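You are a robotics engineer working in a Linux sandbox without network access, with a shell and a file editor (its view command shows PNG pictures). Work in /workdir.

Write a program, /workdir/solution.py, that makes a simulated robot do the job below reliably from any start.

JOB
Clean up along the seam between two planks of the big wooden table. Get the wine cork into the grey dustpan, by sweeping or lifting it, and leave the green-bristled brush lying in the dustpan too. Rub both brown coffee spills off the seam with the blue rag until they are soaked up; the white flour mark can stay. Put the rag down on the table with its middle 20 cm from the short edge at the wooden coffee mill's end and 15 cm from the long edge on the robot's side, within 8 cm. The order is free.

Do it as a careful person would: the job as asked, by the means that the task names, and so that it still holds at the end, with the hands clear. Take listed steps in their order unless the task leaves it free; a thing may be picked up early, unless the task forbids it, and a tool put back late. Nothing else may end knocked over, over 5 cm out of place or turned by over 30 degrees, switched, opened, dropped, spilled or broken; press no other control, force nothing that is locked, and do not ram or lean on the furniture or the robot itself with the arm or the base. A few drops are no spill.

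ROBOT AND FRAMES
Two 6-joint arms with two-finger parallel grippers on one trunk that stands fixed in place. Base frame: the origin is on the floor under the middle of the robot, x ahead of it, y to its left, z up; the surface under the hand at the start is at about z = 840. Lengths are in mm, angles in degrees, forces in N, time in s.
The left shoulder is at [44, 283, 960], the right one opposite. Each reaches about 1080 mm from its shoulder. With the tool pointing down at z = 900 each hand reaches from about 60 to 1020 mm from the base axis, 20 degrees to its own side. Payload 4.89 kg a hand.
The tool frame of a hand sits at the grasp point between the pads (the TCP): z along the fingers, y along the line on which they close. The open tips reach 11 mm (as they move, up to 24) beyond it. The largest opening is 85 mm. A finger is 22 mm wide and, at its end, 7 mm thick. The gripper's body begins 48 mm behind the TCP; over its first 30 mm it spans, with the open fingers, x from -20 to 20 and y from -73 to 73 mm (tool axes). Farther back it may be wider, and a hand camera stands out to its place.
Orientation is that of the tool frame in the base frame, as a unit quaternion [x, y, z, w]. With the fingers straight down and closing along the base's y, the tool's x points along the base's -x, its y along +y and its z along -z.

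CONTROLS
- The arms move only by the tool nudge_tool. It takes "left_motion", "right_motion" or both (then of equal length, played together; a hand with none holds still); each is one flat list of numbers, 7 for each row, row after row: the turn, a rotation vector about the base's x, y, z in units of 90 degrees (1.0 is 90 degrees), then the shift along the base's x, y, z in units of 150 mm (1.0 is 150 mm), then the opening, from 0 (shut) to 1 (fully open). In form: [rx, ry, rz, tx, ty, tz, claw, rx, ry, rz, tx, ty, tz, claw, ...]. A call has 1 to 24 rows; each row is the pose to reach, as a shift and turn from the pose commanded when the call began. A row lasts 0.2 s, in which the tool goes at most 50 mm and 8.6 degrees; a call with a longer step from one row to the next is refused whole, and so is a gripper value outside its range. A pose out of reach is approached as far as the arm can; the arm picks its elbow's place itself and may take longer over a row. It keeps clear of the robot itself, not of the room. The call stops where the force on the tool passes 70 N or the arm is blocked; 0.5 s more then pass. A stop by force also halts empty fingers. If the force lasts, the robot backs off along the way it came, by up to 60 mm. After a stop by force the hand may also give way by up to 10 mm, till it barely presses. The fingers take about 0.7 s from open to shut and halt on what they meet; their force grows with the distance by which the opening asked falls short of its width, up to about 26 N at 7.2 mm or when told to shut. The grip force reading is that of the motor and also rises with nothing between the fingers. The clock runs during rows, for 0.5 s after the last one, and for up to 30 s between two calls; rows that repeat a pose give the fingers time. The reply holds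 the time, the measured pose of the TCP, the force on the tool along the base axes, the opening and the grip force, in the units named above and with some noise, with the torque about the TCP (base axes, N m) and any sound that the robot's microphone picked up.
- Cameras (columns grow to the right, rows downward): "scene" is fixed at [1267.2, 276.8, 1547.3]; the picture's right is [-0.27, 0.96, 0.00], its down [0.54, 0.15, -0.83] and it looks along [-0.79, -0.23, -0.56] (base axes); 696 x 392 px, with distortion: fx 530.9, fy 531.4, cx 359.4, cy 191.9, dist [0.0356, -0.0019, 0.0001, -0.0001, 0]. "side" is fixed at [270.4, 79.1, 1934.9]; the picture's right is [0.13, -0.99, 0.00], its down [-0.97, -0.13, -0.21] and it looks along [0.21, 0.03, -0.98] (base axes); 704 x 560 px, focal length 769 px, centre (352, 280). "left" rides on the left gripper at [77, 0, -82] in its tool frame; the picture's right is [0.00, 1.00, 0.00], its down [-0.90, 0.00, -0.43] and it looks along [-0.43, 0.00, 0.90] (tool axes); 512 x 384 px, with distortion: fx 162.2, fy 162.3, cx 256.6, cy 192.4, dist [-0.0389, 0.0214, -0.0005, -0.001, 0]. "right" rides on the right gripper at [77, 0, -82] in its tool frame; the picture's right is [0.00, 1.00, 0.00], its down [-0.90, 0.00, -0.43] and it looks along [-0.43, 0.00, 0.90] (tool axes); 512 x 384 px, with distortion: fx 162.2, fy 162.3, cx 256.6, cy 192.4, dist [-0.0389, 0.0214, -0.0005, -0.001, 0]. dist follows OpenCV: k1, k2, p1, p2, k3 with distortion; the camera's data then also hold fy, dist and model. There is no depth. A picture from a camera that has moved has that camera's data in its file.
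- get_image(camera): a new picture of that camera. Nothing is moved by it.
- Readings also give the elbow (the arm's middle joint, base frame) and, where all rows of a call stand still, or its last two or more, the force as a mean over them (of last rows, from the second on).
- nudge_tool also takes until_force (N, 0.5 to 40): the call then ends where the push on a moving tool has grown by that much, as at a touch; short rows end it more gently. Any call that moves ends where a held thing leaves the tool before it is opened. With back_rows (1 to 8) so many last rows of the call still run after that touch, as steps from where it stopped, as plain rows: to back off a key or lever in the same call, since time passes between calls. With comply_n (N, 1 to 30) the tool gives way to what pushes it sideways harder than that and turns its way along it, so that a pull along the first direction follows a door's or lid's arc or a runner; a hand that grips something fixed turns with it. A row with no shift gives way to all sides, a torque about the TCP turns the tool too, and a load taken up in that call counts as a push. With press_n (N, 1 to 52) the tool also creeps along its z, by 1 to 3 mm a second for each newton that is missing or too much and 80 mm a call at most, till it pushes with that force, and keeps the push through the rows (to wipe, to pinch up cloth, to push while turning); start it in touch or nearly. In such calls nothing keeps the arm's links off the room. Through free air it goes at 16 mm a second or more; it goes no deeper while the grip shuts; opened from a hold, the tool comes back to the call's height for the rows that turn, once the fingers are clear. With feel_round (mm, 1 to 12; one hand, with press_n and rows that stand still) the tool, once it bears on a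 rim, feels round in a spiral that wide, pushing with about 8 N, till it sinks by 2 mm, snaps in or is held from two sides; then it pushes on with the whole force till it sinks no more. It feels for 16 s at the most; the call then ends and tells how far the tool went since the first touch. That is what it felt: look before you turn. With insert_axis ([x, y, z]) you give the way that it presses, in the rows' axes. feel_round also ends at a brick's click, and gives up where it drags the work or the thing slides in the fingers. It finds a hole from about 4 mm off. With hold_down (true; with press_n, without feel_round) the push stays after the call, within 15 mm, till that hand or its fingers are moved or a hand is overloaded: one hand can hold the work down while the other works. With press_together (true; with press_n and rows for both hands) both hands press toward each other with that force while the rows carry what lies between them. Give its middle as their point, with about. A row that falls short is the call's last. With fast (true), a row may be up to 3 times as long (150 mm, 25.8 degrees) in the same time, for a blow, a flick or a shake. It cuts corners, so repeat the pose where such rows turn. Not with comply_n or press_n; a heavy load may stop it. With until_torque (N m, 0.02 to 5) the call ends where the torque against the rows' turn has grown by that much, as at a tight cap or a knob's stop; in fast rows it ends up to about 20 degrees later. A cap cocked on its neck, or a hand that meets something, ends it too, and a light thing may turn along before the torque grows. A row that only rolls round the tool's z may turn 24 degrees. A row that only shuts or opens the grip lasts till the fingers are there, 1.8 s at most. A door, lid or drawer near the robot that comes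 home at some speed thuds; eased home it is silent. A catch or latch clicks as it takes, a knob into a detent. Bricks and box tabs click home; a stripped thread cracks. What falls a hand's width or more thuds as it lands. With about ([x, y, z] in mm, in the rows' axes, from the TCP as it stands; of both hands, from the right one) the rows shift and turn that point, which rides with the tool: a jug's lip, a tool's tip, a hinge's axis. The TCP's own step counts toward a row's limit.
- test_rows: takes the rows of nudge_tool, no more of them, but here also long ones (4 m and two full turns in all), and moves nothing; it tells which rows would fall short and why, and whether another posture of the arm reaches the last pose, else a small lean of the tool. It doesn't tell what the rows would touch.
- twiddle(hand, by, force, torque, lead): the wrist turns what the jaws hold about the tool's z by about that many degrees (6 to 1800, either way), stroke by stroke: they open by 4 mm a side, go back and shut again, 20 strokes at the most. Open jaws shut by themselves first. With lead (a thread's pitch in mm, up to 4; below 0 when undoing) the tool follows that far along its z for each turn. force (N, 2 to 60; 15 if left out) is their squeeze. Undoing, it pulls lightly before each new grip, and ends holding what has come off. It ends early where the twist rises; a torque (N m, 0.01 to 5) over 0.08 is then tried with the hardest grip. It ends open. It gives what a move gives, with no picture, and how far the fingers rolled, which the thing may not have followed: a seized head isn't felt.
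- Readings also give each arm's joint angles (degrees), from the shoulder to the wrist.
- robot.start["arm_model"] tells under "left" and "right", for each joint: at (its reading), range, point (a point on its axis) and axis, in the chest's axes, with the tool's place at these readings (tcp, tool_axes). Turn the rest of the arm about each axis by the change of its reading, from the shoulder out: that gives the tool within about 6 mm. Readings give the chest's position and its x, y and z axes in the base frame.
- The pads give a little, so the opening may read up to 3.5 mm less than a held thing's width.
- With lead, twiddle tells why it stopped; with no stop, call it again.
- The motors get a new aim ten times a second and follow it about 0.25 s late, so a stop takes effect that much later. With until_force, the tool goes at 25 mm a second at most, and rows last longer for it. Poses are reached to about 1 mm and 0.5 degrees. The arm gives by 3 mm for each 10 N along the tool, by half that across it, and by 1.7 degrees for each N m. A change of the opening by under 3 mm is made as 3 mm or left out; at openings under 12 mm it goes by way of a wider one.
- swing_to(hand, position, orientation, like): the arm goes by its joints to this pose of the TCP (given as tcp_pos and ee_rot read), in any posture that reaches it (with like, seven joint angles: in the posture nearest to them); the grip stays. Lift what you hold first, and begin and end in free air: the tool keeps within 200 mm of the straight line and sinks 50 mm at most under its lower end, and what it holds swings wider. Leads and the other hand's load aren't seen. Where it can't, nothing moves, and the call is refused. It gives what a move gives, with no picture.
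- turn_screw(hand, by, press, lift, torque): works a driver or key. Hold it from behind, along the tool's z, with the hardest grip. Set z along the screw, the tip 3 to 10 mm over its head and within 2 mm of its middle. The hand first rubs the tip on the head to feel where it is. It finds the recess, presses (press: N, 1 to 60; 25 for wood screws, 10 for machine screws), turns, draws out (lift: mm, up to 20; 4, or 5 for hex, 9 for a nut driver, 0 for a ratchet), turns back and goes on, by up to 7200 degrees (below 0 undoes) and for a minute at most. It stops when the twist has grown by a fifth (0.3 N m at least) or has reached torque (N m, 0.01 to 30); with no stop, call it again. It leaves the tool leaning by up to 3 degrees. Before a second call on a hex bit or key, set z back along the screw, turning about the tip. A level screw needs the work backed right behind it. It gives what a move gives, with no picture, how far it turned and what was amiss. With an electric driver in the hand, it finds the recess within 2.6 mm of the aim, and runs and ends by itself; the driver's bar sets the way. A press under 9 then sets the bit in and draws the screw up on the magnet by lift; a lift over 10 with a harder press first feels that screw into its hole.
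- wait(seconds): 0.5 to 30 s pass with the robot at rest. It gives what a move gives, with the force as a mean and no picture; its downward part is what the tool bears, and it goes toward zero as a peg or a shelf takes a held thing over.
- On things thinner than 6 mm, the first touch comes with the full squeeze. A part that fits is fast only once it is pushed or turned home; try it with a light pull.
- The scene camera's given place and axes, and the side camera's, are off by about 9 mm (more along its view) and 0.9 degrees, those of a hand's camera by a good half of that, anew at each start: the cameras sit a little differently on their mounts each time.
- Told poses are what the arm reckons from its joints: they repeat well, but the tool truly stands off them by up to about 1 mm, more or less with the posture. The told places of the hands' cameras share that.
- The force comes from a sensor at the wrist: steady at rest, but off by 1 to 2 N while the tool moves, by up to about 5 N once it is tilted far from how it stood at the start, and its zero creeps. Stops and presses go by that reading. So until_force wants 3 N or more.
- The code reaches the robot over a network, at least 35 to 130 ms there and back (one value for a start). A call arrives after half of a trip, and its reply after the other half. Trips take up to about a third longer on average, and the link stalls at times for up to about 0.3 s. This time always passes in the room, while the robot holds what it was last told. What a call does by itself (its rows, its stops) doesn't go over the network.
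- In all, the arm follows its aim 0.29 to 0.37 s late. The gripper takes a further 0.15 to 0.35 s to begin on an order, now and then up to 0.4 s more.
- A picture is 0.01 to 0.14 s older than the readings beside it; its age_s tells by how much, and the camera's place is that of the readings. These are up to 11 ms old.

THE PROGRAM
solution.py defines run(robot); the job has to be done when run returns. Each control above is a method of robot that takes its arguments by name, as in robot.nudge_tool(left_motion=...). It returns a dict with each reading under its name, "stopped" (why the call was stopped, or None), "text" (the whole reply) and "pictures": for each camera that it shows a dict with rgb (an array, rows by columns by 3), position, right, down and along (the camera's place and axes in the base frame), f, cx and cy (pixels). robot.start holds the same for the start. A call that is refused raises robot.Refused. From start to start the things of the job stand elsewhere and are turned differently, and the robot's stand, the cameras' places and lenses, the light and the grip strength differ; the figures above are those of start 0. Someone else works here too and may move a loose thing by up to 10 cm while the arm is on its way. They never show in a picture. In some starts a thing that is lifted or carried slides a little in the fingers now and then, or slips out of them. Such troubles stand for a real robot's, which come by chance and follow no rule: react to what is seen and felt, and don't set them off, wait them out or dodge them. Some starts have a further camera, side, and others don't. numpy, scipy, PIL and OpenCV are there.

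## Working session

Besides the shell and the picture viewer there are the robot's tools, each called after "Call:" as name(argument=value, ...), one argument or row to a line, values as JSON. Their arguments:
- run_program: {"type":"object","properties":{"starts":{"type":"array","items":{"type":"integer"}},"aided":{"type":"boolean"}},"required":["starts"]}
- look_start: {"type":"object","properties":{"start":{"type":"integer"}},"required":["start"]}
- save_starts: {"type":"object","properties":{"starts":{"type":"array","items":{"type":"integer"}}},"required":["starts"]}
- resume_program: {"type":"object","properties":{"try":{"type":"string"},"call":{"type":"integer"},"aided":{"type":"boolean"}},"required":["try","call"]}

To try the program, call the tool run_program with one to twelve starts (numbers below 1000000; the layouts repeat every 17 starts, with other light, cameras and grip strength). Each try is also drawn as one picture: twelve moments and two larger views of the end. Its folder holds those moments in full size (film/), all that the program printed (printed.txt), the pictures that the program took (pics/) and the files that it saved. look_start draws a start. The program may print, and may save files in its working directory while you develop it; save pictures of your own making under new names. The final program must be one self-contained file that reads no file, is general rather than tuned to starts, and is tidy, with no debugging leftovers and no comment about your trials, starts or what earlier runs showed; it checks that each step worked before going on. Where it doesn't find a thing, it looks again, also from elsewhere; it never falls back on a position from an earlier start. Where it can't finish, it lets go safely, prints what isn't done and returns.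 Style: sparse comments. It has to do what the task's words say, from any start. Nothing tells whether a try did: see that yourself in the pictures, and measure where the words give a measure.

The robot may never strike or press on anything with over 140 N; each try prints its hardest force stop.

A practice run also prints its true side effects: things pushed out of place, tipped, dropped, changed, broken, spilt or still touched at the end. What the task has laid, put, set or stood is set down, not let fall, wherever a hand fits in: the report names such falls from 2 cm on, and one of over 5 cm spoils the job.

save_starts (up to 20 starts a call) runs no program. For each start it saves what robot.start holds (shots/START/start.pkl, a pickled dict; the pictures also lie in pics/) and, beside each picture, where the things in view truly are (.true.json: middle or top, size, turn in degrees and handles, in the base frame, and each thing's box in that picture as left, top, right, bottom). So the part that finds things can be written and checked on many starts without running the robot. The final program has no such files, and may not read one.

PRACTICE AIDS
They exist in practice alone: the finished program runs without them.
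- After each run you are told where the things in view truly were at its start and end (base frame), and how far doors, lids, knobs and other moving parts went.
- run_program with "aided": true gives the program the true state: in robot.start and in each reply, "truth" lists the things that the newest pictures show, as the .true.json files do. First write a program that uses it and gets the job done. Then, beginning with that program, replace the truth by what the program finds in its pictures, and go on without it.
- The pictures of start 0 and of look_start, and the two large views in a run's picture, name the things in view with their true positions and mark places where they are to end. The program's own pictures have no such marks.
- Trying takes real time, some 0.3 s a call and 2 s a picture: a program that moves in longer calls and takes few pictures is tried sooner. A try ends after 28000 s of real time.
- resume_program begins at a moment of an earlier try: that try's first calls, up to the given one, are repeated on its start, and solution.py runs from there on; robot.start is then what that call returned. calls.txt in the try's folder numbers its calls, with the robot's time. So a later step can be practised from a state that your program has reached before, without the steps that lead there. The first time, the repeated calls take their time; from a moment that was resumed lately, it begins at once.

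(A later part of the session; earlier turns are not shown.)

View /workdir/dev/o.png

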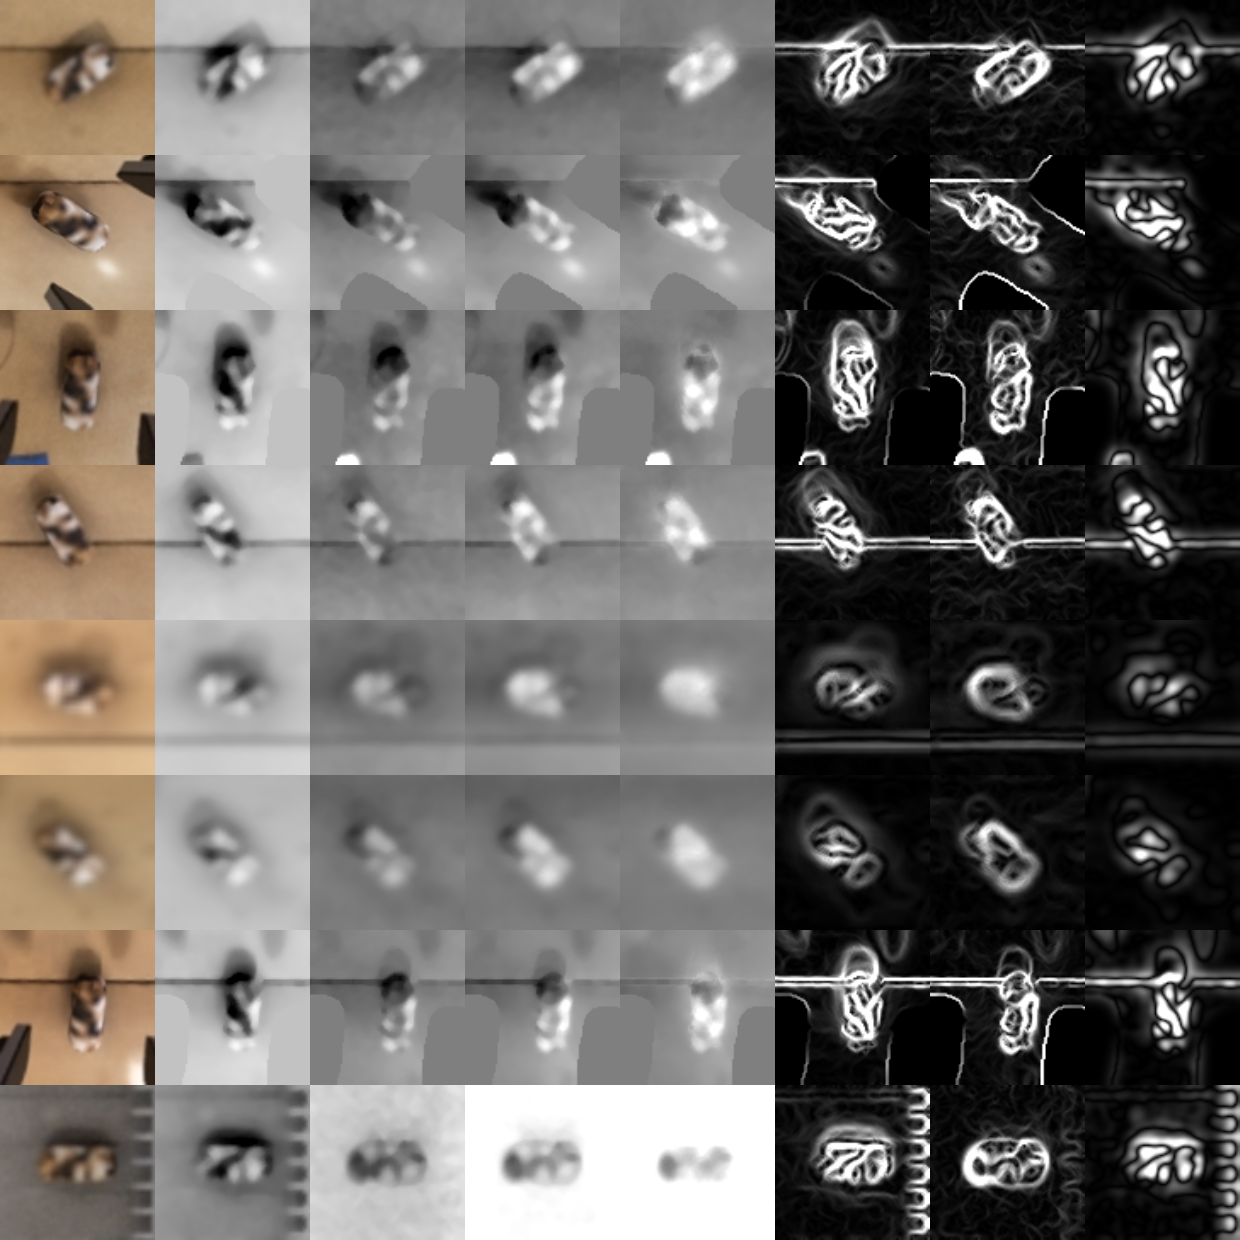

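```bash
cd /workdir; ls; ls dev; cat dev/p_head.py; cat dev/p_arm.py
```

```text
dev
pics
runs
shots
solution.py
start0
base.py
data.py
ev.py
geo.py
lg.py
m_left_a.png
m_left_b.png
m_right_a.png
m_right_b.png
m_scene_a.png
m_scene_b.png
m_side_a.png
m_side_b.png
mont.py
o.png
p_arm.py
p_debug.py
p_head.py
p_job0.py
p_truth.py
p_vision.py
show.py
stats.py
t_all.py
"""Cork and brush into the dustpan, coffee rubbed off the seam, rag put down.

Poses on the table are (x, y, yaw) in the base frame, in mm and degrees.
"""
import cv2
import numpy as np
from scipy.spatial.transform import Rotation

TABLE = 840.0


def unit(angle):
    return np.array([np.cos(np.radians(angle)), np.sin(np.radians(angle))])


def wrap(angle, period=360.0):
    return (angle + period / 2) % period - period / 2


def to_base(pose, points):
    points = np.asarray(points, float)
    return pose[:2] + points[..., :1] * unit(pose[2]) + points[..., 1:2] * unit(pose[2] + 90)


def to_local(pose, points):
    offset = np.asarray(points, float)[..., :2] - pose[:2]
    return np.stack([offset @ unit(pose[2]), offset @ unit(pose[2] + 90)], -1)


def apart(a, b):
    return float(np.hypot(a[0] - b[0], a[1] - b[1]))


def grid(a, b):
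    return np.stack(np.meshgrid(a, b, indexing='ij'), -1).reshape(-1, 2).astype(float)


# ---------------------------------------------------------------- arms

class Trouble(Exception):
    """A move did not end as planned."""


def tip_length(width):
    """How far the fingertips reach beyond the TCP at this opening."""
    return np.sqrt(57.2 ** 2 - (width / 2 - 5) ** 2) - 32.2


class Arm:
    """One hand, kept pointing down; it leans outward only to gain reach."""
    SIDE_STEP, WRIST, HAND, STRETCH = 133.0, 100.0, 242.0, 800.0

    def __init__(self, robot, side, readings):
        self.robot, self.side, self.readings = robot, side, readings
        self.sign = 1 if side == 'left' else -1
        self.mount = np.add(robot.start['chest position'], robot.start['arm_model'][side]['point'][0])
        self.opening = min(self.width, 85.0)

    def read(self, name):
        return self.readings[f'{self.side}_{name}']

    @property
    def pos(self):
        return np.array(self.read('tcp_pos'), float)

    @property
    def width(self):
        return self.read('grip_width')

    @property
    def yaw(self):
        """Turn about the vertical, not wrapped; the camera lies toward yaw + 180."""
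        joints = self.read('joint angles')
        rough = self.sign * (joints[6] - joints[0])
        x, y, _, _ = self.read('ee_rot')
        return rough + wrap(-2 * np.degrees(np.arctan2(x, y)) - rough)

    def plane(self, pos):
        """Heading of the arm's plane, and the distance along it, for a TCP place."""
        dx, dy = pos[0] - self.mount[0], pos[1] - self.mount[1]
        out = np.sqrt(max(dx * dx + dy * dy - self.SIDE_STEP ** 2, 1.0))
        return np.degrees(np.arctan2(dy, dx) + self.sign * np.arctan2(self.SIDE_STEP, out)), out

    def lean(self, pos):
        tilt = np.radians(np.arange(0, 40, 0.25))
        out = self.plane(pos)[1] - self.WRIST * np.cos(tilt) - self.HAND * np.sin(tilt)
        up = pos[2] - self.mount[2] + self.HAND * np.cos(tilt) - self.WRIST * np.sin(tilt)
        fits = np.flatnonzero(np.hypot(out, up) <= self.STRETCH)
        return float(np.degrees(tilt[fits[0]])) if len(fits) else 40.0

    def attitude(self, pos, yaw, lean=None):
        lean = self.lean(pos) if lean is None else lean
        tilt = Rotation.from_rotvec(np.append(unit(self.plane(pos)[0] - 90) * lean, 0), degrees=True)
        return tilt * Rotation.from_euler('z', yaw, degrees=True) * Rotation.from_quat([0, 1, 0, 0])

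    def yaws(self, pos, yaw, period):
        """The turns equal to yaw by that period which the wrist allows there, nearest first."""
        heading = self.plane(pos)[0]
        found = [yaw + k * period for k in range(-5, 6) if abs(yaw + k * period - heading) <= 170]
        return sorted(found, key=lambda y: abs(y - self.yaw))

    def play(self, poses, **options):
        start, turned = self.pos, Rotation.from_quat(self.read('ee_rot'))
        rows = []
        for pos, attitude in poses:
            turn = (attitude * turned.inv()).as_rotvec(degrees=True)
            rows += [*(turn / 90), *((pos - start) / 150), self.opening / 85]
        reply = self.robot.nudge_tool(**{f'{self.side}_motion': [float(v) for v in rows]}, **options)
        self.readings.update(reply)
        debug_move(self, reply, options)  #DEBUG
        return reply['stopped']

    def move(self, pos, yaw=None, step=40.0):
        pos = np.array(pos, float)
        yaw = self.yaw if yaw is None else yaw
        while True:
            start, first = self.pos, self.yaw
            turn = abs(yaw - first) + abs(self.lean(pos) - self.lean(start))
            count = int(max(np.linalg.norm(pos - start) / step, turn / 6.5)) + 1
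            shares = list(np.arange(1, count + 1) / count)
            if count > 1:
                shares = [0.4 / count] + [s - 0.5 / count for s in shares[1:]] + [1.0]
                shares.insert(1, 0.9 / count)
            poses, last = [], Rotation.from_quat(self.read('ee_rot'))
            for share in shares:
                at = start + (pos - start) * share
                attitude = self.attitude(at, first + (yaw - first) * share)
                way = attitude * last.inv()
                parts = int(np.degrees(way.magnitude()) / 8) + 1
                poses += [(at, way ** (k / parts) * last) for k in range(1, parts + 1)]
                last = attitude
            stopped = self.play(poses[:22])
            if stopped:
                raise Trouble(stopped)
            if len(poses) <= 22:
                break
        if np.linalg.norm(self.pos - pos) > 15:
            raise Trouble(f'the {self.side} hand fell short')

    def rise(self, height):
        if self.pos[2] < TABLE + height - 3:
            self.move([*self.pos[:2], TABLE + height])

    def grip(self, opening, rows=2, **options):
        self.opening = opening
        return self.play([(self.pos, Rotation.from_quat(self.read('ee_rot')))] * rows, **options)

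    def touch(self, lowest):
        """Go down till something is felt; tells whether it was."""
        start, attitude = self.pos, Rotation.from_quat(self.read('ee_rot'))
        depth = max(start[2] - lowest, 1.0)
        count = int(min(depth / 3 + 1, 24))
        stopped = self.play([(start - [0, 0, depth * k / count], attitude) for k in range(1, count + 1)],
                            until_force=4)
        if stopped and 'as was asked' not in stopped:
            raise Trouble(stopped)
        return bool(stopped)
```

```bash
cd /workdir; cat dev/p_vision.py
```

```text
# ---------------------------------------------------------------- pictures

def ramp(value, zero, one):
    return np.clip((value - zero) / (one - zero), 0, 1)


def at_height(points, height):
    return np.concatenate([points, np.full_like(points[..., :1], TABLE + height)], -1)


class View:
    """A picture as logs of brightness, green/red and blue/red, relative to the table's wood."""

    def __init__(self, picture, wood=None, hand=None):
        self.picture, self.eye = picture, np.array(picture['position'], float)
        rgb = cv2.GaussianBlur(np.asarray(picture['rgb'], np.float32), (0, 0), 0.6) + 4
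        self.colour = np.log(np.dstack([rgb.mean(2), rgb[..., 1] / rgb[..., 0], rgb[..., 2] / rgb[..., 0]]))
        self.free = np.ones(rgb.shape[:2], np.uint8)
        if hand is not None:
            self.hide_gripper(*hand)
        self.wood = self.measure_wood(wood)
        self.colour -= self.wood

    def project(self, points):
        cam, ray = self.picture, np.asarray(points, float) - self.eye
        depth = np.maximum(ray @ cam['along'], 1e-3)
        x, y = np.clip(ray @ cam['right'] / depth, -4, 4), np.clip(ray @ cam['down'] / depth, -4, 4)
        k1, k2, p1, p2, k3 = cam['dist'] if cam.get('dist') is not None else np.zeros(5)
        r2 = x * x + y * y
        scale = np.maximum(1 + r2 * (k1 + r2 * (k2 + r2 * k3)), 0.5)
        u = cam['cx'] + cam['f'] * (x * scale + 2 * p1 * x * y + p2 * (r2 + 2 * x * x))
        v = cam['cy'] + cam.get('fy', cam['f']) * (y * scale + 2 * p2 * x * y + p1 * (r2 + 2 * y * y))
        return np.clip(np.stack([u, v], -1), -3000, 3000).astype(np.float32)

    def sample(self, image, points):
        pixels = self.project(points)
        values = cv2.remap(image, pixels.reshape(len(pixels), -1, 2), None, cv2.INTER_LINEAR)
        return values.reshape(pixels.shape[:-1] + image.shape[2:])

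    def hide_gripper(self, pos, attitude, width):
        inner, tip = width / 2, tip_length(width)
        slices = [(11, inner, inner + 8, tip), (13, inner, inner + 16, tip - 36),
                  (20, inner, inner + 36, tip - 48), (20, 0, 75, -70)]
        for side in (-1, 1):
            for pair in zip(slices, slices[1:]):
                corners = [(x, side * y, z) for half, *ys, z in pair for x in (-half, half) for y in ys]
                outline = self.project(pos + attitude.apply(corners)).astype(np.int32)
                cv2.fillConvexPoly(self.free, cv2.convexHull(outline), 0)
        self.free[int(self.picture['cy'] + 0.62 * self.picture['f']):] = 0
        self.free = cv2.erode(self.free, cv2.getStructuringElement(cv2.MORPH_ELLIPSE, (23, 23)))

    def measure_wood(self, before):
        points = at_height(grid(np.arange(400, 900, 8), np.arange(-330, 400, 8)), 0)
        colours = self.sample(self.colour, points)[self.sample(self.free, points) > 0]
        guess, spread = (np.array([5.0, -0.23, -0.56]), [0.7, 0.14, 0.3]) if before is None else (before, [0.6, 0.06, 0.14])
        wood = colours[(abs(colours - guess) < spread).all(1)]
        return (np.median(wood, 0) if len(wood) > 60 else guess).astype(np.float32)


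class Chart:
    """A square of the level plane at some height above the table, seen from straight above."""

    def __init__(self, view, middle, half, cell, height=0.0):
        steps = np.arange(-half, half + cell / 2, cell)
        self.cell = cell
        self.xy = np.stack(np.meshgrid(middle[0] + steps, middle[1] + steps, indexing='ij'), -1)
        points = at_height(self.xy, height)
        self.free = view.sample(view.free, points) > 0
        self.colour = view.sample(view.colour, points) * self.free[..., None]
        self.light, self.green, self.blue = np.moveaxis(self.colour, -1, 0)

    def match(self, layers, angles):
        """Best (score, pose) for each angle; a layer is (evidence, points of the thing, weights)."""
        found = []
        for angle in angles:
            total = 0
            for evidence, points, weights in layers:
                cells = np.round(to_base(np.array([0, 0, angle]), points) / self.cell).astype(int)
                size = abs(cells).max()
                kernel = np.zeros((2 * size + 1,) * 2, np.float32)
                np.add.at(kernel, tuple((cells + size).T), weights)
                total = total + cv2.filter2D(np.float32(evidence), -1, kernel, borderType=cv2.BORDER_CONSTANT)
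            best = np.unravel_index(np.argmax(total), total.shape)
            found.append((float(total[best]), np.append(self.xy[best], angle)))
        return sorted(found, key=lambda item: -item[0])

    def blobs(self, mask):
        count, labels = cv2.connectedComponents(np.uint8(mask))
        sizes = np.bincount(labels.ravel())
        return [labels == k for k in sorted(range(1, count), key=lambda k: -sizes[k])[:12]]

    def disc(self, radius):
        return cv2.getStructuringElement(cv2.MORPH_ELLIPSE, (2 * max(round(radius / self.cell), 1) + 1,) * 2)


def climb(score, pose, steps):
    """Improve a pose by ever smaller steps in x, y and yaw."""
    moves = np.array(np.meshgrid(*[(0, -1, 1)] * 3)).reshape(3, -1).T * np.array(steps, float)
    for scale in (1, 0.5, 0.25, 0.125):
        for _ in range(12):
            scores = score(pose + moves * scale)
            best = int(np.argmax(scores))
            pose = pose + moves[best] * scale
            if best == 0:
                break
    return float(scores[best]), pose


def placed(poses, points):
    """Points (along, across, height) of a thing at each of several poses."""
    cos, sin = unit(poses[:, 2:3])
    x = poses[:, 0:1] + points[:, 0] * cos - points[:, 1] * sin
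    y = poses[:, 1:2] + points[:, 0] * sin + points[:, 1] * cos
    return np.stack([x, y, np.broadcast_to(TABLE + points[:, 2], x.shape)], -1)


def raised(points, height):
    return np.column_stack([points, np.broadcast_to(height, len(points))])


def greenness(green, blue):
    return ramp(green, 0.2, 0.32) * ramp(green - blue, -0.25, -0.1)


def blueness(green, blue):
    return ramp(blue, 0.7, 0.95) * ramp(blue - green, 0.3, 0.5)


def greyness(green, blue):
    return ramp(blue, 0.15, 0.33) * (1 - greenness(green, blue)) * (1 - blueness(green, blue))


# ---------------------------------------------------------------- finding things

WORK_MIDDLE, WORK_HALF = (620, 0), 520

# The brush points from its middle toward the bristles.
BRUSH_HEAD = grid(np.arange(45, 102, 4), np.arange(-16, 17, 4))
BRUSH_RIM = np.vstack([grid(np.arange(45, 102, 4), [-25, -21, 21, 25]), grid([36, 40, 106, 110], np.arange(-16, 17, 4))])
BRUSH_HANDLE = np.arange(-88, 37, 4.0)


def find_brush(view, near=None, lift=0.0):
    """With a lift, the brush is in the hand, so high above the table and pointing about as in near."""
    light, green, blue = np.moveaxis(view.colour, -1, 0)
    bristles = greenness(green, blue) * ramp(light, 0.1, -0.1) * view.free
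    tint = -(green + 0.5 * blue)
    flank = 14 + 5 * ramp(BRUSH_HANDLE, -20, 40)
    strips = np.array([[(a, b, 9 + lift) for a, b in zip(BRUSH_HANDLE, across)]
                       for across in (0 * flank - 4, 0 * flank + 4, -flank, flank)]).reshape(-1, 3)

    def head(poses):
        return (view.sample(bristles, placed(poses, raised(BRUSH_HEAD, 8 + lift))).mean(1)
                - view.sample(bristles, placed(poses, raised(BRUSH_RIM, 8 + lift))).mean(1))

    def handle(poses):
        points = placed(poses, strips)
        tints = view.sample(tint, points).reshape(len(poses), 4, -1)
        free = view.sample(view.free, points).reshape(len(poses), 4, -1).all(1)
        ridge = tints[:, :2].mean(1) - tints[:, 2:].max(1)
        return (np.clip(ridge / 0.1, -0.3, 1) * free).mean(1)

    def from_head(poses):
        return np.column_stack([poses[:, :2] - 73 * unit(poses[:, 2]).T, poses[:, 2]])

    def score(poses):
        return head(from_head(poses)) + 0.5 * handle(from_head(poses))

    chart = Chart(view, *((WORK_MIDDLE, WORK_HALF) if near is None else (near, 230)), 3, 8 + lift)
    mask = cv2.morphologyEx(np.uint8(view.sample(bristles, at_height(chart.xy, 8 + lift)) > 0.5),
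                            cv2.MORPH_CLOSE, chart.disc(5))
    fits = []
    for blob in chart.blobs(mask):
        if 900 < blob.sum() * chart.cell ** 2 < 5500:
            angles = near[2] + np.arange(-60, 61, 3) if lift else range(0, 360, 3)
            poses = np.array([[*chart.xy[blob].mean(0), angle] for angle in angles])
            fits.append(climb(score, poses[np.argmax(score(poses))], (3, 3, 2)))
    best, pose = max(fits, key=lambda fit: fit[0], default=(0, None))
    debug_score('brush', best)  #DEBUG
    return from_head(pose[None])[0] if best > 0.55 else None


def capsule(points):
    """Distance from the core of a lying cork."""
    return np.hypot(np.maximum(abs(points[:, 0]) - 13, 0), points[:, 1])


CORK_AREA = grid(np.arange(-38, 39, 1.5), np.arange(-24, 25, 1.5))
CORK_INSIDE = CORK_AREA[capsule(CORK_AREA) < 10.5]
CORK_RIM = CORK_AREA[(capsule(CORK_AREA) > 14) & (capsule(CORK_AREA) < 23)]


def find_cork(view, near=None):
    """The cork is a small patchy blob on a plain ground."""
    middle, half, cell = (WORK_MIDDLE, WORK_HALF, 2.0) if near is None else (near, 150, 1.25)
    chart = Chart(view, middle, half, cell, 11)
    coded = np.uint8(np.clip(chart.colour * [50, 100, 80] + 128, 0, 255))
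    ground, fine = ((np.float32(cv2.medianBlur(coded, 2 * round(radius / cell) + 1)) - 128) / np.float32([50, 100, 80])
                    for radius in (34, 2.5))
    change = fine - ground
    odd = np.maximum(ramp(abs(change[..., 2]), 0.05, 0.16), ramp(abs(change[..., 0]), 0.35, 0.7))
    slope = np.hypot(*np.gradient(fine[..., 0], cell)) + np.hypot(*np.gradient(fine[..., 2], cell))
    busy = ramp(cv2.GaussianBlur(slope, (0, 0), 2 / cell), 0.015, 0.05)
    other = np.maximum(np.maximum(greenness(fine[..., 1], fine[..., 2]), blueness(fine[..., 1], fine[..., 2])),
                       ramp(fine[..., 2], -0.45, -0.7))
    inside = odd * busy * (1 - other) * chart.free
    outside = odd * (1 - cv2.dilate(np.float32(other), chart.disc(4))) * chart.free + 0.4 * ~chart.free
    for _ in range(4):
        layers = [(inside, CORK_INSIDE, 1 / len(CORK_INSIDE)), (outside, CORK_RIM, -1 / len(CORK_RIM))]
        best, pose = chart.match(layers, range(0, 180, 15 if near is None else 5))[0]
        if best < 0.3:
            break
        light, _, blue = view.sample(view.colour, at_height(to_base(pose, CORK_INSIDE), 11)).T
        (dark, bright), (warm, pale) = np.percentile(light, [8, 92]), np.percentile(blue, [8, 92])
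        debug_score('cork', best, pose, dark, bright, warm, pale)  #DEBUG
        if dark < -0.35 and bright - dark > 0.35 and -0.6 < warm < 0.22 and pale > 0.08:
            return pose
        inside[np.linalg.norm(chart.xy - pose[:2], axis=-1) < 25] = 0
    return None


# The dustpan points from the middle of its lip's edge toward the handle.
def pan_half_width(along):
    return 122.5 - 0.015 * along


def pan_wall_height(along):
    return 54 * ramp(along, 10, 178)


def pan_outline(outward):
    """Points along the pan's outline, at its foot and at its rim."""
    along, across = np.arange(8, 205, 8.0), np.arange(-112, 113, 8.0)
    sides = [np.column_stack([along, s * (pan_half_width(along) + outward)]) for s in (-1, 1)]
    points = np.vstack(sides + [grid([-outward], across), grid([212 + outward], across[abs(across) > 25])])
    return raised(points, 0), raised(points, pan_wall_height(points[:, 0]))


PAN_LIP = raised(grid([8, 22, 34, 41], np.arange(-112, 113, 16)), 2)
PAN_FLOOR = raised(grid([49, 56, 80, 120, 170], np.arange(-98, 99, 14)), 3)
PAN_INNER, PAN_OUTER = ([np.vstack(level) for level in zip(*(pan_outline(s * d) for d in (3, 9)))] for s in (-1, 1))


def find_pan(view, near=None):
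    light, green, blue = np.moveaxis(view.colour, -1, 0)
    grey = greyness(green, blue)
    grey = np.maximum(grey, ramp(light, -1.0, -1.4) * ramp(blue, -0.1, 0.1))
    sure = view.free * ramp(light, 0.4, 0.15) * (1 - np.maximum(greenness(green, blue), blueness(green, blue)))
    dark = ramp(light, -0.55, -0.85)
    body, lip, floor = (np.float32((2 * e - 1) * sure) for e in (grey, grey * dark, grey * (1 - dark)))

    def votes(poses):
        inner = np.minimum(*(view.sample(body, placed(poses, p)) for p in PAN_INNER))
        outer = np.minimum(*(view.sample(body, placed(poses, p)) for p in PAN_OUTER))
        return np.hstack([inner, -outer, 2 * view.sample(lip, placed(poses, PAN_LIP)),
                          view.sample(floor, placed(poses, PAN_FLOOR))])

    if near is None:
        chart = Chart(view, WORK_MIDDLE, WORK_HALF + 100, 8)
        maps = [view.sample(e, at_height(chart.xy, 0)) for e in (lip, floor, -body)]
        shapes = PAN_LIP[:, :2], PAN_FLOOR[:, :2], grid([-30, -12], np.arange(-112, 113, 16))
        starts = [pose for _, pose in chart.match([(m, s, 1 / len(s)) for m, s in zip(maps, shapes)], range(0, 360, 6))[:4]]
        fits = [climb(lambda poses: votes(poses).mean(1), pose, (6, 6, 3)) for pose in starts]
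    else:
        fits = [climb(lambda poses: votes(poses).mean(1) - (((poses - near) / [150, 150, 50]) ** 2).sum(1), near, (6, 6, 2))]
    pose = max(fits, key=lambda fit: fit[0])[1]
    cast = votes(pose[None])[0]
    share, agreement = abs(cast).mean(), cast.sum() / max(abs(cast).sum(), 1)
    debug_score('pan', share, agreement)  #DEBUG
    return pose if agreement > 0.6 and share > (0.6 if near is None else 0.1) else None


def find_corner(view):
    """The table's near right corner; its yaw points along the short edge."""
    chart = Chart(view, (450, -300), 600, 5)
    wood = np.clip((chart.green + 0.1) / 0.05, -1, 1) * ramp(chart.blue, 0.35, 0.2) * chart.free
    length, depth = np.arange(5, 420, 5), np.arange(5, 36, 5)
    band = np.vstack([grid(length, depth), grid(depth, length)])
    beyond = np.vstack([grid(length, -depth), grid(-depth, length)])
    best, pose = chart.match([(wood, band, 0.5 / len(band)), (wood, beyond, -0.5 / len(band))], range(-24, 25, 2))[0]
    debug_score('corner', best)  #DEBUG
    return pose if best > 0.35 else None


def find_rag(view, near=None):
    """The points of the table that the rag covers."""
    chart = Chart(view, *((WORK_MIDDLE, WORK_HALF) if near is None else (near, 260)), 3, 5)
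    mask = np.uint8((blueness(chart.green, chart.blue) > 0.5) & (chart.light < 0.1) & (chart.light > -1.6))
    for blob in chart.blobs(cv2.morphologyEx(mask, cv2.MORPH_OPEN, chart.disc(6))):
        if 3000 < blob.sum() * chart.cell ** 2 < 65000 and np.median(chart.blue[blob]) > 1.0:
            return chart.xy[blob]
    return None


def find_spills(view, corner):
    """Dark brown patches with bare wood around them, as point sets, the largest first."""
    chart = Chart(view, WORK_MIDDLE, WORK_HALF, 2)
    inward = to_local(corner, chart.xy)
    brown = (chart.green < -0.2) & (chart.blue < -0.45) & (chart.light < -0.3)
    brown &= (inward.min(-1) > 20) & (inward[..., 0] < 620)
    wood = (abs(chart.green - 0.03) < 0.12) & (chart.blue > -0.25) & (chart.light > -0.6)
    mask = cv2.morphologyEx(np.uint8(brown), cv2.MORPH_CLOSE, chart.disc(4))
    spills = []
    for blob in chart.blobs(cv2.morphologyEx(mask, cv2.MORPH_OPEN, chart.disc(4))):
        inner, outer = (cv2.dilate(np.uint8(blob), chart.disc(r)) > 0 for r in (8, 24))
        around = outer & ~inner & chart.free
        area, colour = blob.sum() * chart.cell ** 2, np.median(chart.colour[blob], 0)
        if 400 < area < 9000 and around.any():
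            debug_score('spill', chart.xy[blob].mean(0), area, colour, wood[around].mean(), np.median(chart.colour[around], 0))  #DEBUG
            if colour[0] < -0.55 and colour[1] < -0.27 and wood[around].mean() > 0.65 and abs(np.median(chart.green[around])) < 0.07:
                spills.append(chart.xy[blob])
    return spills
```

```bash
cd /workdir; cat dev/p_debug.py dev/p_truth.py dev/p_job0.py
```

```text
import pickle
NPIC = [0]
def dbg(*a):
    with open('log.txt', 'a') as f: f.write(' '.join(str(x) for x in a) + '\n')
def debug_move(arm, reply, options):
    dbg(f"  t={reply['time']:.1f} {arm.side[0]} {arm.read('tcp_pos')} yaw={arm.yaw:.0f} F={arm.read('wrist_force')} w={arm.width} g={arm.read('grasp_force')} {options or ''} {(reply['stopped'] or '')[:110]}")
    extra = [l for l in reply['text'].splitlines() if 'sound' in l or 'hear' in l or 'thud' in l]
    if extra: dbg('   SOUND', extra)
def debug_look(reply, camera, tag, readings):
    NPIC[0] += 1
    pic = dict(reply['pictures'][camera])
    pic['rgb'] = cv2.imencode('.png', pic['rgb'])[1]
    keep = {k: v for k, v in readings.items() if k not in ('pictures', 'text', 'truth')}
    pickle.dump(dict(pic=pic, truth=reply.get('truth'), tag=tag, camera=camera, readings=keep), open(f'v{NPIC[0]:03d}_{tag}.pkl', 'wb'))
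    if reply.get('truth'):
        dbg(f'  look {NPIC[0]} {tag}', [(t['name'][-5:], t['centre'], t.get('yaw'), t.get('tilt')) for t in reply['truth'] if t['name'] in ('cork', 'dustpan', 'pastry brush', 'blue rag')])
    else: dbg(f'  look {NPIC[0]} {tag}')

import json
class View:
    count = 0
    def __init__(self, reply, camera):
        self.T = {t['name']: t for t in reply['truth']}
def tpose(view, name):
    t = view.T.get(name)
    return None if t is None else np.array([*t['centre'][:2], t.get('yaw', 0)])
def find_cork(view, near=None, **k): return tpose(view, 'cork')
def find_brush(view, near=None, **k): return tpose(view, 'pastry brush')
def find_rag(view, near=None, **k): return tpose(view, 'blue rag')
def find_pan(view, near=None):
    p = tpose(view, 'dustpan')
    return None if p is None else np.array([*(p[:2] + 171.5 * unit(p[2])), p[2] + 180])

CORK_BODY = np.array([[a, 0, 11] for a in (-12, 0, 12)], float)
BRUSH_BODY = np.array([[a, 0, 9] for a in range(-95, 41, 15)] + [[a, b, 7] for a in (50, 73, 97) for b in (-11, 11)], float)
THINGS = {'cork': dict(body=CORK_BODY, find=find_cork, width=21, period=180),
          'brush': dict(body=BRUSH_BODY, find=find_brush, width=18, period=360)}

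def wall_room(points):
    return np.minimum(203 - points[..., 0], 119 - 0.035 * points[..., 0] - abs(points[..., 1]))

def choose_spots(kind, other):
    body = THINGS[kind]['body']
    if kind == 'cork':
        poses = [(a, b, 0) for a in (165, 150, 120, 90) for b in (-48, -35, 35, 48)]
    else:
        poses = [(a, b, t) for a in (110, 117, 125) for b in (-6, 0, 6) for t in (45, 55, 62, 118, 125, 135, -45, -55, -62, -118, -125, -135)]
    rated = []
    for pose in np.array(poses, float):
        at = to_base(pose, body[:, :2])
        room = min((wall_room(at) - body[:, 2]).min(), (at[:, 0] - body[:, 2]).min() - 22)
        fingers = to_base(pose, [[0, -20], [0, 20]])
        if other is not None:
            mine = np.vstack([np.c_[at, body[:, 2]], np.c_[fingers, [14, 14]]])
            gaps = np.linalg.norm(mine[:, None, :2] - other[None, :, :2], axis=-1) - mine[:, None, 2] - other[None, :, 2]
            room = min(room, gaps.min())
        rated.append((room, pose))
    if kind == 'cork' and other is None:
        return [np.array([165., 48, 0]), np.array([165., -48, 0])]
    best = max(r for r, _ in rated)
    return [p for r, p in rated if r >= best - 2]

class Job:
    def __init__(self, robot):
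        self.robot = robot
        self.readings = dict(robot.start)
        self.left, self.right = (Arm(robot, s, self.readings) for s in ('left', 'right'))
        self.seen = {}
    def look(self, camera, tag):
        reply = self.robot.get_image(camera=camera)
        debug_look(reply, camera, tag, self.readings)
        return View(reply, camera)
    def park(self, arm):
        arm.rise(200)
        arm.move([470, arm.sign * 580, TABLE + 340], 0)
    def survey(self, arm):
        arm.rise(200)
        arm.move([620, arm.sign * 40, TABLE + 340], 0)
        view = self.look(arm.side, 'survey')
        for k, f in (('cork', find_cork), ('brush', find_brush), ('pan', find_pan), ('rag', find_rag)):
            p = f(view)
            if p is not None: self.seen[k] = p
        return view
    def pick(self, arm, kind):
        thing, pose = THINGS[kind], self.seen[kind]
        arm.opening = 55
        stage = 0
        for _ in range(10):
            yaw = (arm.yaws(pose, pose[2] + 180, thing['period']) or arm.yaws(pose, pose[2], 360))[0]
            if stage == 2:
                arm.move([*pose[:2], TABLE + 34], yaw)
                arm.touch(TABLE + 8)
            else:
                if stage == 0: arm.rise(140)
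                arm.move([*pose[:2], TABLE + (140, 62)[stage]], yaw)
            seen = thing['find'](self.look(arm.side, f'{kind}{stage}'), pose)
            if seen is None:
                if stage == 0: return False
                stage = 0; continue
            moved, pose = apart(seen, pose) + abs(wrap(seen[2] - pose[2], 180)), seen
            if moved > 20: print('MOVED', kind, stage, moved); stage = 0
            elif stage == 2: break
            else: stage += 1
        else: return False
        ground = arm.pos[2] - tip_length(arm.width)
        dbg('ground', ground)
        arm.move([*arm.pos[:2], ground + 26.5])
        arm.grip(0)
        arm.move(arm.pos + [0, 0, 32], step=15)
        return arm.width > 10
    def put(self, arm, kind):
        thing = THINGS[kind]
        z = arm.pos[2]
        self.look(arm.side, f'{kind}held')
        pan = self.seen['pan']
        okind = 'cork' if kind == 'brush' else 'brush'
        other = None
        if okind in self.placed:
            b = THINGS[okind]['body']
            other = np.c_[to_local(pan, to_base(self.seen[okind], b[:, :2])), b[:, 2]]
        options = [(y, s) for s in choose_spots(kind, other) for y in arm.yaws(to_base(pan, s[:2]), pan[2] + s[2] + 180, thing['period'])[:1]]
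        yaw, spot = min(options, key=lambda o: abs(o[0] - arm.yaw))
        dbg('spot', spot, yaw)
        for i, a in enumerate((-70, spot[0])):
            for _ in range(3):
                arm.move([*to_base(pan, [a, spot[1]]), z], yaw, step=30)
                new = find_pan(self.look(arm.side, f'{kind}put{i}'), pan)
                if new is None or apart(new, pan) < 8: break
                print('MOVED pan', new, pan)
                yaw += wrap(new[2] - pan[2]); self.seen['pan'] = pan = new
        arm.touch(TABLE + 20)
        arm.grip(38)
        arm.rise(160)
        self.seen[kind] = thing['find'](self.look(arm.side, f'{kind}done'))
        self.placed.add(kind)
    def pinch(self, arm):
        arm.rise(200); arm.opening = 68
        for i, h in enumerate((220, 90)):
            for _ in range(3):
                rag = self.seen['rag']
                arm.move([*rag[:2], TABLE + h], 0)
                self.seen['rag'] = find_rag(self.look(arm.side, f'rag{i}'))
                if apart(rag, self.seen['rag']) < 15: break
                print('MOVED rag')
        arm.move([*rag[:2], TABLE + 45], 0)
        arm.touch(TABLE + 5)
        self.look(arm.side, 'rag2')
        arm.grip(0, rows=6, press_n=8)
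        arm.rise(180)
        self.look(arm.side, 'ragheld')
    def rub(self, arm, c):
        arm.move([*c, TABLE + 180], 0)
        arm.move([*c, TABLE + 50], 0)
        arm.touch(TABLE + 15)
        lines = np.linspace(-33, 33, 6)
        pts = [(l, s * (-1) ** i) for i, l in enumerate(lines) for s in np.linspace(-40, 40, 5)]
        pts += [(-s * (-1) ** i, -l) for i, l in enumerate(lines * 1.2) for s in np.linspace(-33, 33, 4)]
        pts = np.array([(0, 0)] + pts + [(0, 0)], float)
        pts = [a + (b - a) * k / n for a, b in zip(pts, pts[1:]) for n in [int(apart(a, b) / 26) + 1] for k in range(1, n + 1)]
        lean = max(arm.lean([*(c + p), TABLE + 28]) for p in np.array(pts))
        dbg('lean', lean)
        for i in range(0, len(pts), 20):
            stopped = arm.play([(np.array([*(c + p), arm.pos[2]]), arm.attitude([*(c + p), arm.pos[2]], 0)) for p in np.array(pts[i:i + 20])], press_n=10)
            if stopped: raise Trouble(stopped)
        arm.rise(180)
        arm.move([c[0] + 40, c[1] - 95, TABLE + 180], 0)
        self.look(arm.side, 'residue')

def run(robot):
    job = Job(robot); job.placed = set()
    L, R = job.left, job.right
    job.park(R)
    job.survey(L)
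    rag0 = job.seen['rag']
    for kind in ('cork', 'brush'):
        for k in range(4):
            try:
                if job.pick(L, kind):
                    job.put(L, kind); break
            except Trouble as e: print('TROUBLE', e)
            L.grip(55); job.survey(L)
    job.park(L)
    job.survey(R)
    off = rag0[:2] - [767, -258]
    todo = [off + [680, -85], off + [680, 140]]
    for k in range(4):
        try:
            job.pinch(R)
            while todo:
                job.rub(R, todo[0]); todo.pop(0)
            g = off + [530, -180]
            R.move([*g, TABLE + 180], 0); R.move([*g, TABLE + 55], 0); R.touch(TABLE + 15); R.move(R.pos + [0, 0, 5]); R.grip(60); R.rise(220)
            job.look('right', 'ragdone')
            break
        except Trouble as e: print('TROUBLE', e)
        R.grip(68); job.survey(R)
    job.survey(R); job.look('scene', 'scene')
```

```bash
cd /workdir/dev; for f in ev.py t_all.py data.py geo.py mont.py show.py lg.py; do echo "=== $f"; cat $f; done; ls ../runs
```

```text
=== ev.py
import sys,time
from data import *
from geo import load,truth,ortho
SC=[]
def debug_score(*a): SC.append(a)
for f in ('p_head','p_vision','p_arm'): exec(open(f'/workdir/dev/{f}.py').read())
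def hand(r,cam):
    return (np.array(r[cam+'_tcp_pos']),Rotation.from_quat(r[cam+'_ee_rot']),r[cam+'_grip_width']) if cam in('left','right') else None
def shots(cams,rng=range(57)):
    for s in rng:
        d=load(s);T=truth(s)
        for c in cams: yield f'{s}_{c}',View(d['pictures'][c],None,hand(d,c)),T,d
WOOD={}
def runviews(pat,runs='*'):
    for f in files(pat,runs):
        d=loadv(f); run=f.split('/')[-2]; key=(run,d['camera'])
        if not d['T']: continue
        if key not in WOOD:
            for g in files('*',run):
                e=loadv(g)
                if e['camera']==d['camera']: WOOD[key]=View(e['pic'],None,hand(e['readings'],e['camera'])).wood; break
        yield d['name'],View(d['pic'],WOOD[key],hand(d['readings'],d['camera'])),d['T'],d
def tp(T,n):
    if n not in T: return None
    t=T[n]; p=np.array([*t['centre'][:2],t.get('yaw',0)],float)
    return np.array([*(p[:2]+171.5*unit(p[2])),p[2]+180]) if n=='dustpan' else p
def R(x): return [np.round(np.array(v,float),2).tolist() if not isinstance(v,str) else v for v in x]
def test(title,it,name,fn,period=360,tol=(20,10),show=6):
    E=[];bad=[];S=[];t0=time.time()
    for nm,v,T,d in it:
        t=tp(T,name)
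        if t is None: continue
        SC.clear(); p=fn(v,t,T)
        if p is None: bad.append((nm,None,[R(s[1:]) for s in SC][:2])); continue
        e=(apart(p,t),abs(wrap(p[2]-t[2],period)))
        if e[0]>tol[0] or e[1]>tol[1]: bad.append((nm,R(e),R(SC[-1][1:])))
        else: E.append(e); S.append([x for x in SC[-1][1:] if np.ndim(x)==0])
    E=np.array(E);S=np.array(S)
    print(title,f'ok {len(E)} bad {len(bad)} {(time.time()-t0)/max(len(E)+len(bad),1):.2f}s',*(('err',np.round(np.median(E,0),1),np.round(E.max(0),1),'score',np.round(S.min(0),2),np.round(S.max(0),2)) if len(E) else ()))
    for b in bad[:show]: print('    ',*b)
    return bad
=== t_all.py
from ev import *
W=sys.argv[1].split(','); runs=sys.argv[2] if len(sys.argv)>2 else '*'
if 'pan' in W:
  for c in ['right','left','scene','side']:
    test('pan '+c,shots([c]),'dustpan',lambda v,t,T:find_pan(v),tol=(45,6),show=4)
  for t in ['survey','*done']:
    test('pan '+t,runviews(t,runs),'dustpan',lambda v,t,T:find_pan(v),tol=(25,5),show=3)
  for t in ['corkput0','corkput1','brushput0','brushput1','corkdone','brushdone']:
    test('pan near '+t,runviews(t,runs),'dustpan',lambda v,t,T:find_pan(v,t+[8,-8,2]),tol=(15,4),show=4)
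if 'cork' in W:
  for c in ['right','left','scene','side']:
    test('cork '+c,shots([c],range(30)),'cork',lambda v,t,T:find_cork(v),180,tol=(45,90),show=4)
  test('cork survey',runviews('survey',runs),'cork',lambda v,t,T:find_cork(v),180,tol=(25,90))
  for t in ['cork0','cork1','cork2','corkdone','brushput1','brushdone']:
    test('cork near '+t,runviews(t,runs),'cork',lambda v,t,T:find_cork(v,t+[8,-8,2]),180,tol=(15,10),show=4)
=== data.py
import glob,pickle,cv2,numpy as np,os
from mont import mont
def loadv(f):
    d=pickle.load(open(f,'rb')); d['pic']['rgb']=cv2.imdecode(d['pic']['rgb'],1); d['T']={t['name']:t for t in (d['truth'] or [])}
    d['name']=f.split('/')[-2]+'/'+f.split('/')[-1][:-4]; return d
def files(pat,runs='*'): return sorted(glob.glob(f'/workdir/runs/{runs}/v*_{pat}.pkl'))
def lab(im,t,s=.5):
    im=np.ascontiguousarray(im); cv2.putText(im,t,(3,14),0,s,(0,0,0),3); cv2.putText(im,t,(3,14),0,s,(0,255,255),1); return im
=== geo.py
import numpy as np,cv2,pickle,json,glob
from mont import mont
def project(p,P):
    d=np.asarray(P,float)-p['position']
    z=d@p['along']; x=d@p['right']/z; y=d@p['down']/z
    k=p.get('dist')
    if k is not None:
        r2=x*x+y*y; s=1+k[0]*r2+k[1]*r2**2+k[4]*r2**3
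        x,y=x*s+2*k[2]*x*y+k[3]*(r2+2*x*x), y*s+k[2]*(r2+2*y*y)+2*k[3]*x*y
    u=p['cx']+p['f']*x; v=p['cy']+p.get('fy',p['f'])*y
    return np.where(z>1,u,-1e4),np.where(z>1,v,-1e4)
def ortho(p,x0,x1,y0,y1,z=840,res=1.):
    X,Y=np.meshgrid(np.arange(x1,x0,-res),np.arange(y1,y0,-res),indexing='ij')
    u,v=project(p,np.stack([X,Y,np.full_like(X,z)],-1))
    return cv2.remap(p['rgb'],u.astype('f4'),v.astype('f4'),cv2.INTER_CUBIC)
def load(s): return pickle.load(open(f'/workdir/shots/{s}/start.pkl','rb'))
def truth(s):
    T={}
    for f in glob.glob(f'/workdir/shots/{s}/pics/*.true.json'):
        for t in json.load(open(f))['things']: T[t['name']]=t
    return T
def loadpic(f):
    p=json.load(open(f.replace('.png','.json')))
    for k in ('position','right','down','along','dist'):
        if k in p: p[k]=np.array(p[k],float)
    p['rgb']=cv2.imread(f)[...,::-1].copy()
    return p
=== mont.py
import pickle,sys,numpy as np,cv2,json
def mont(ims,cols):
    h=max(i.shape[0] for i in ims);w=max(i.shape[1] for i in ims)
    rows=(len(ims)+cols-1)//cols
    M=np.zeros((rows*h,cols*w,3),np.uint8)
    for k,i in enumerate(ims):
        M[k//cols*h:k//cols*h+i.shape[0],k%cols*w:k%cols*w+i.shape[1]]=i
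    return M
if __name__=='__main__':
  for cam in ['scene','side','left','right']:
    ims=[]
    for s in range(17):
        d=pickle.load(open(f'shots/{s}/start.pkl','rb'))
        if cam in d['pictures']:
            im=d['pictures'][cam]['rgb'][...,::-1].copy()
            cv2.putText(im,str(s),(5,25),0,0.9,(0,255,255),2)
            ims.append(im)
    cv2.imwrite(f'dev/m_{cam}_a.png',mont(ims[:9],3))
    cv2.imwrite(f'dev/m_{cam}_b.png',mont(ims[9:],3))
=== show.py
import sys,glob,cv2
from mont import mont
run=glob.glob(f'/workdir/runs/{sys.argv[1]}*')[0]
pats=sys.argv[3:] or ['*']
fs=sorted(f for p in pats for f in glob.glob(f'{run}/pics/{p}.png'))
ims=[]
for f in fs:
    im=cv2.imread(f); cv2.putText(im,f.split('/')[-1][:-4],(5,20),0,.6,(0,255,255),2); ims.append(im)
cv2.imwrite('/workdir/dev/o.png',mont(ims,int(sys.argv[2])))
=== lg.py
import sys,glob,re
run=glob.glob(f'/workdir/runs/{sys.argv[1]}')[0]
L=open(run+'/log.txt').read().splitlines()
a,b=(int(sys.argv[2]),int(sys.argv[3])) if len(sys.argv)>2 else (0,len(L))
for i,l in enumerate(L[a:b],a):
    l=re.sub(r"\('stpan.*?\), ","",l); l=re.sub(r", \('e rag.*?\)","",l) if 'rag' not in l.split('[')[0] else re.sub(r"\('(cork|brush).*?\), ","",l)
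    l=re.sub(r"\.0\b","",l); l=re.sub(r"stopped in row.*changed by.*","touch",l); l=re.sub(r"; the commanded.*","",l); l=re.sub(r" F=\[.*?,.*?,(.*?)\]",r" Fz\1",l)
    print(i,l.strip())
002_start0
003_start0
004_start0
004_start11
004_start9
005_start1
005_start11
005_start13
005_start15
005_start3
005_start5
005_start6
005_start7
```

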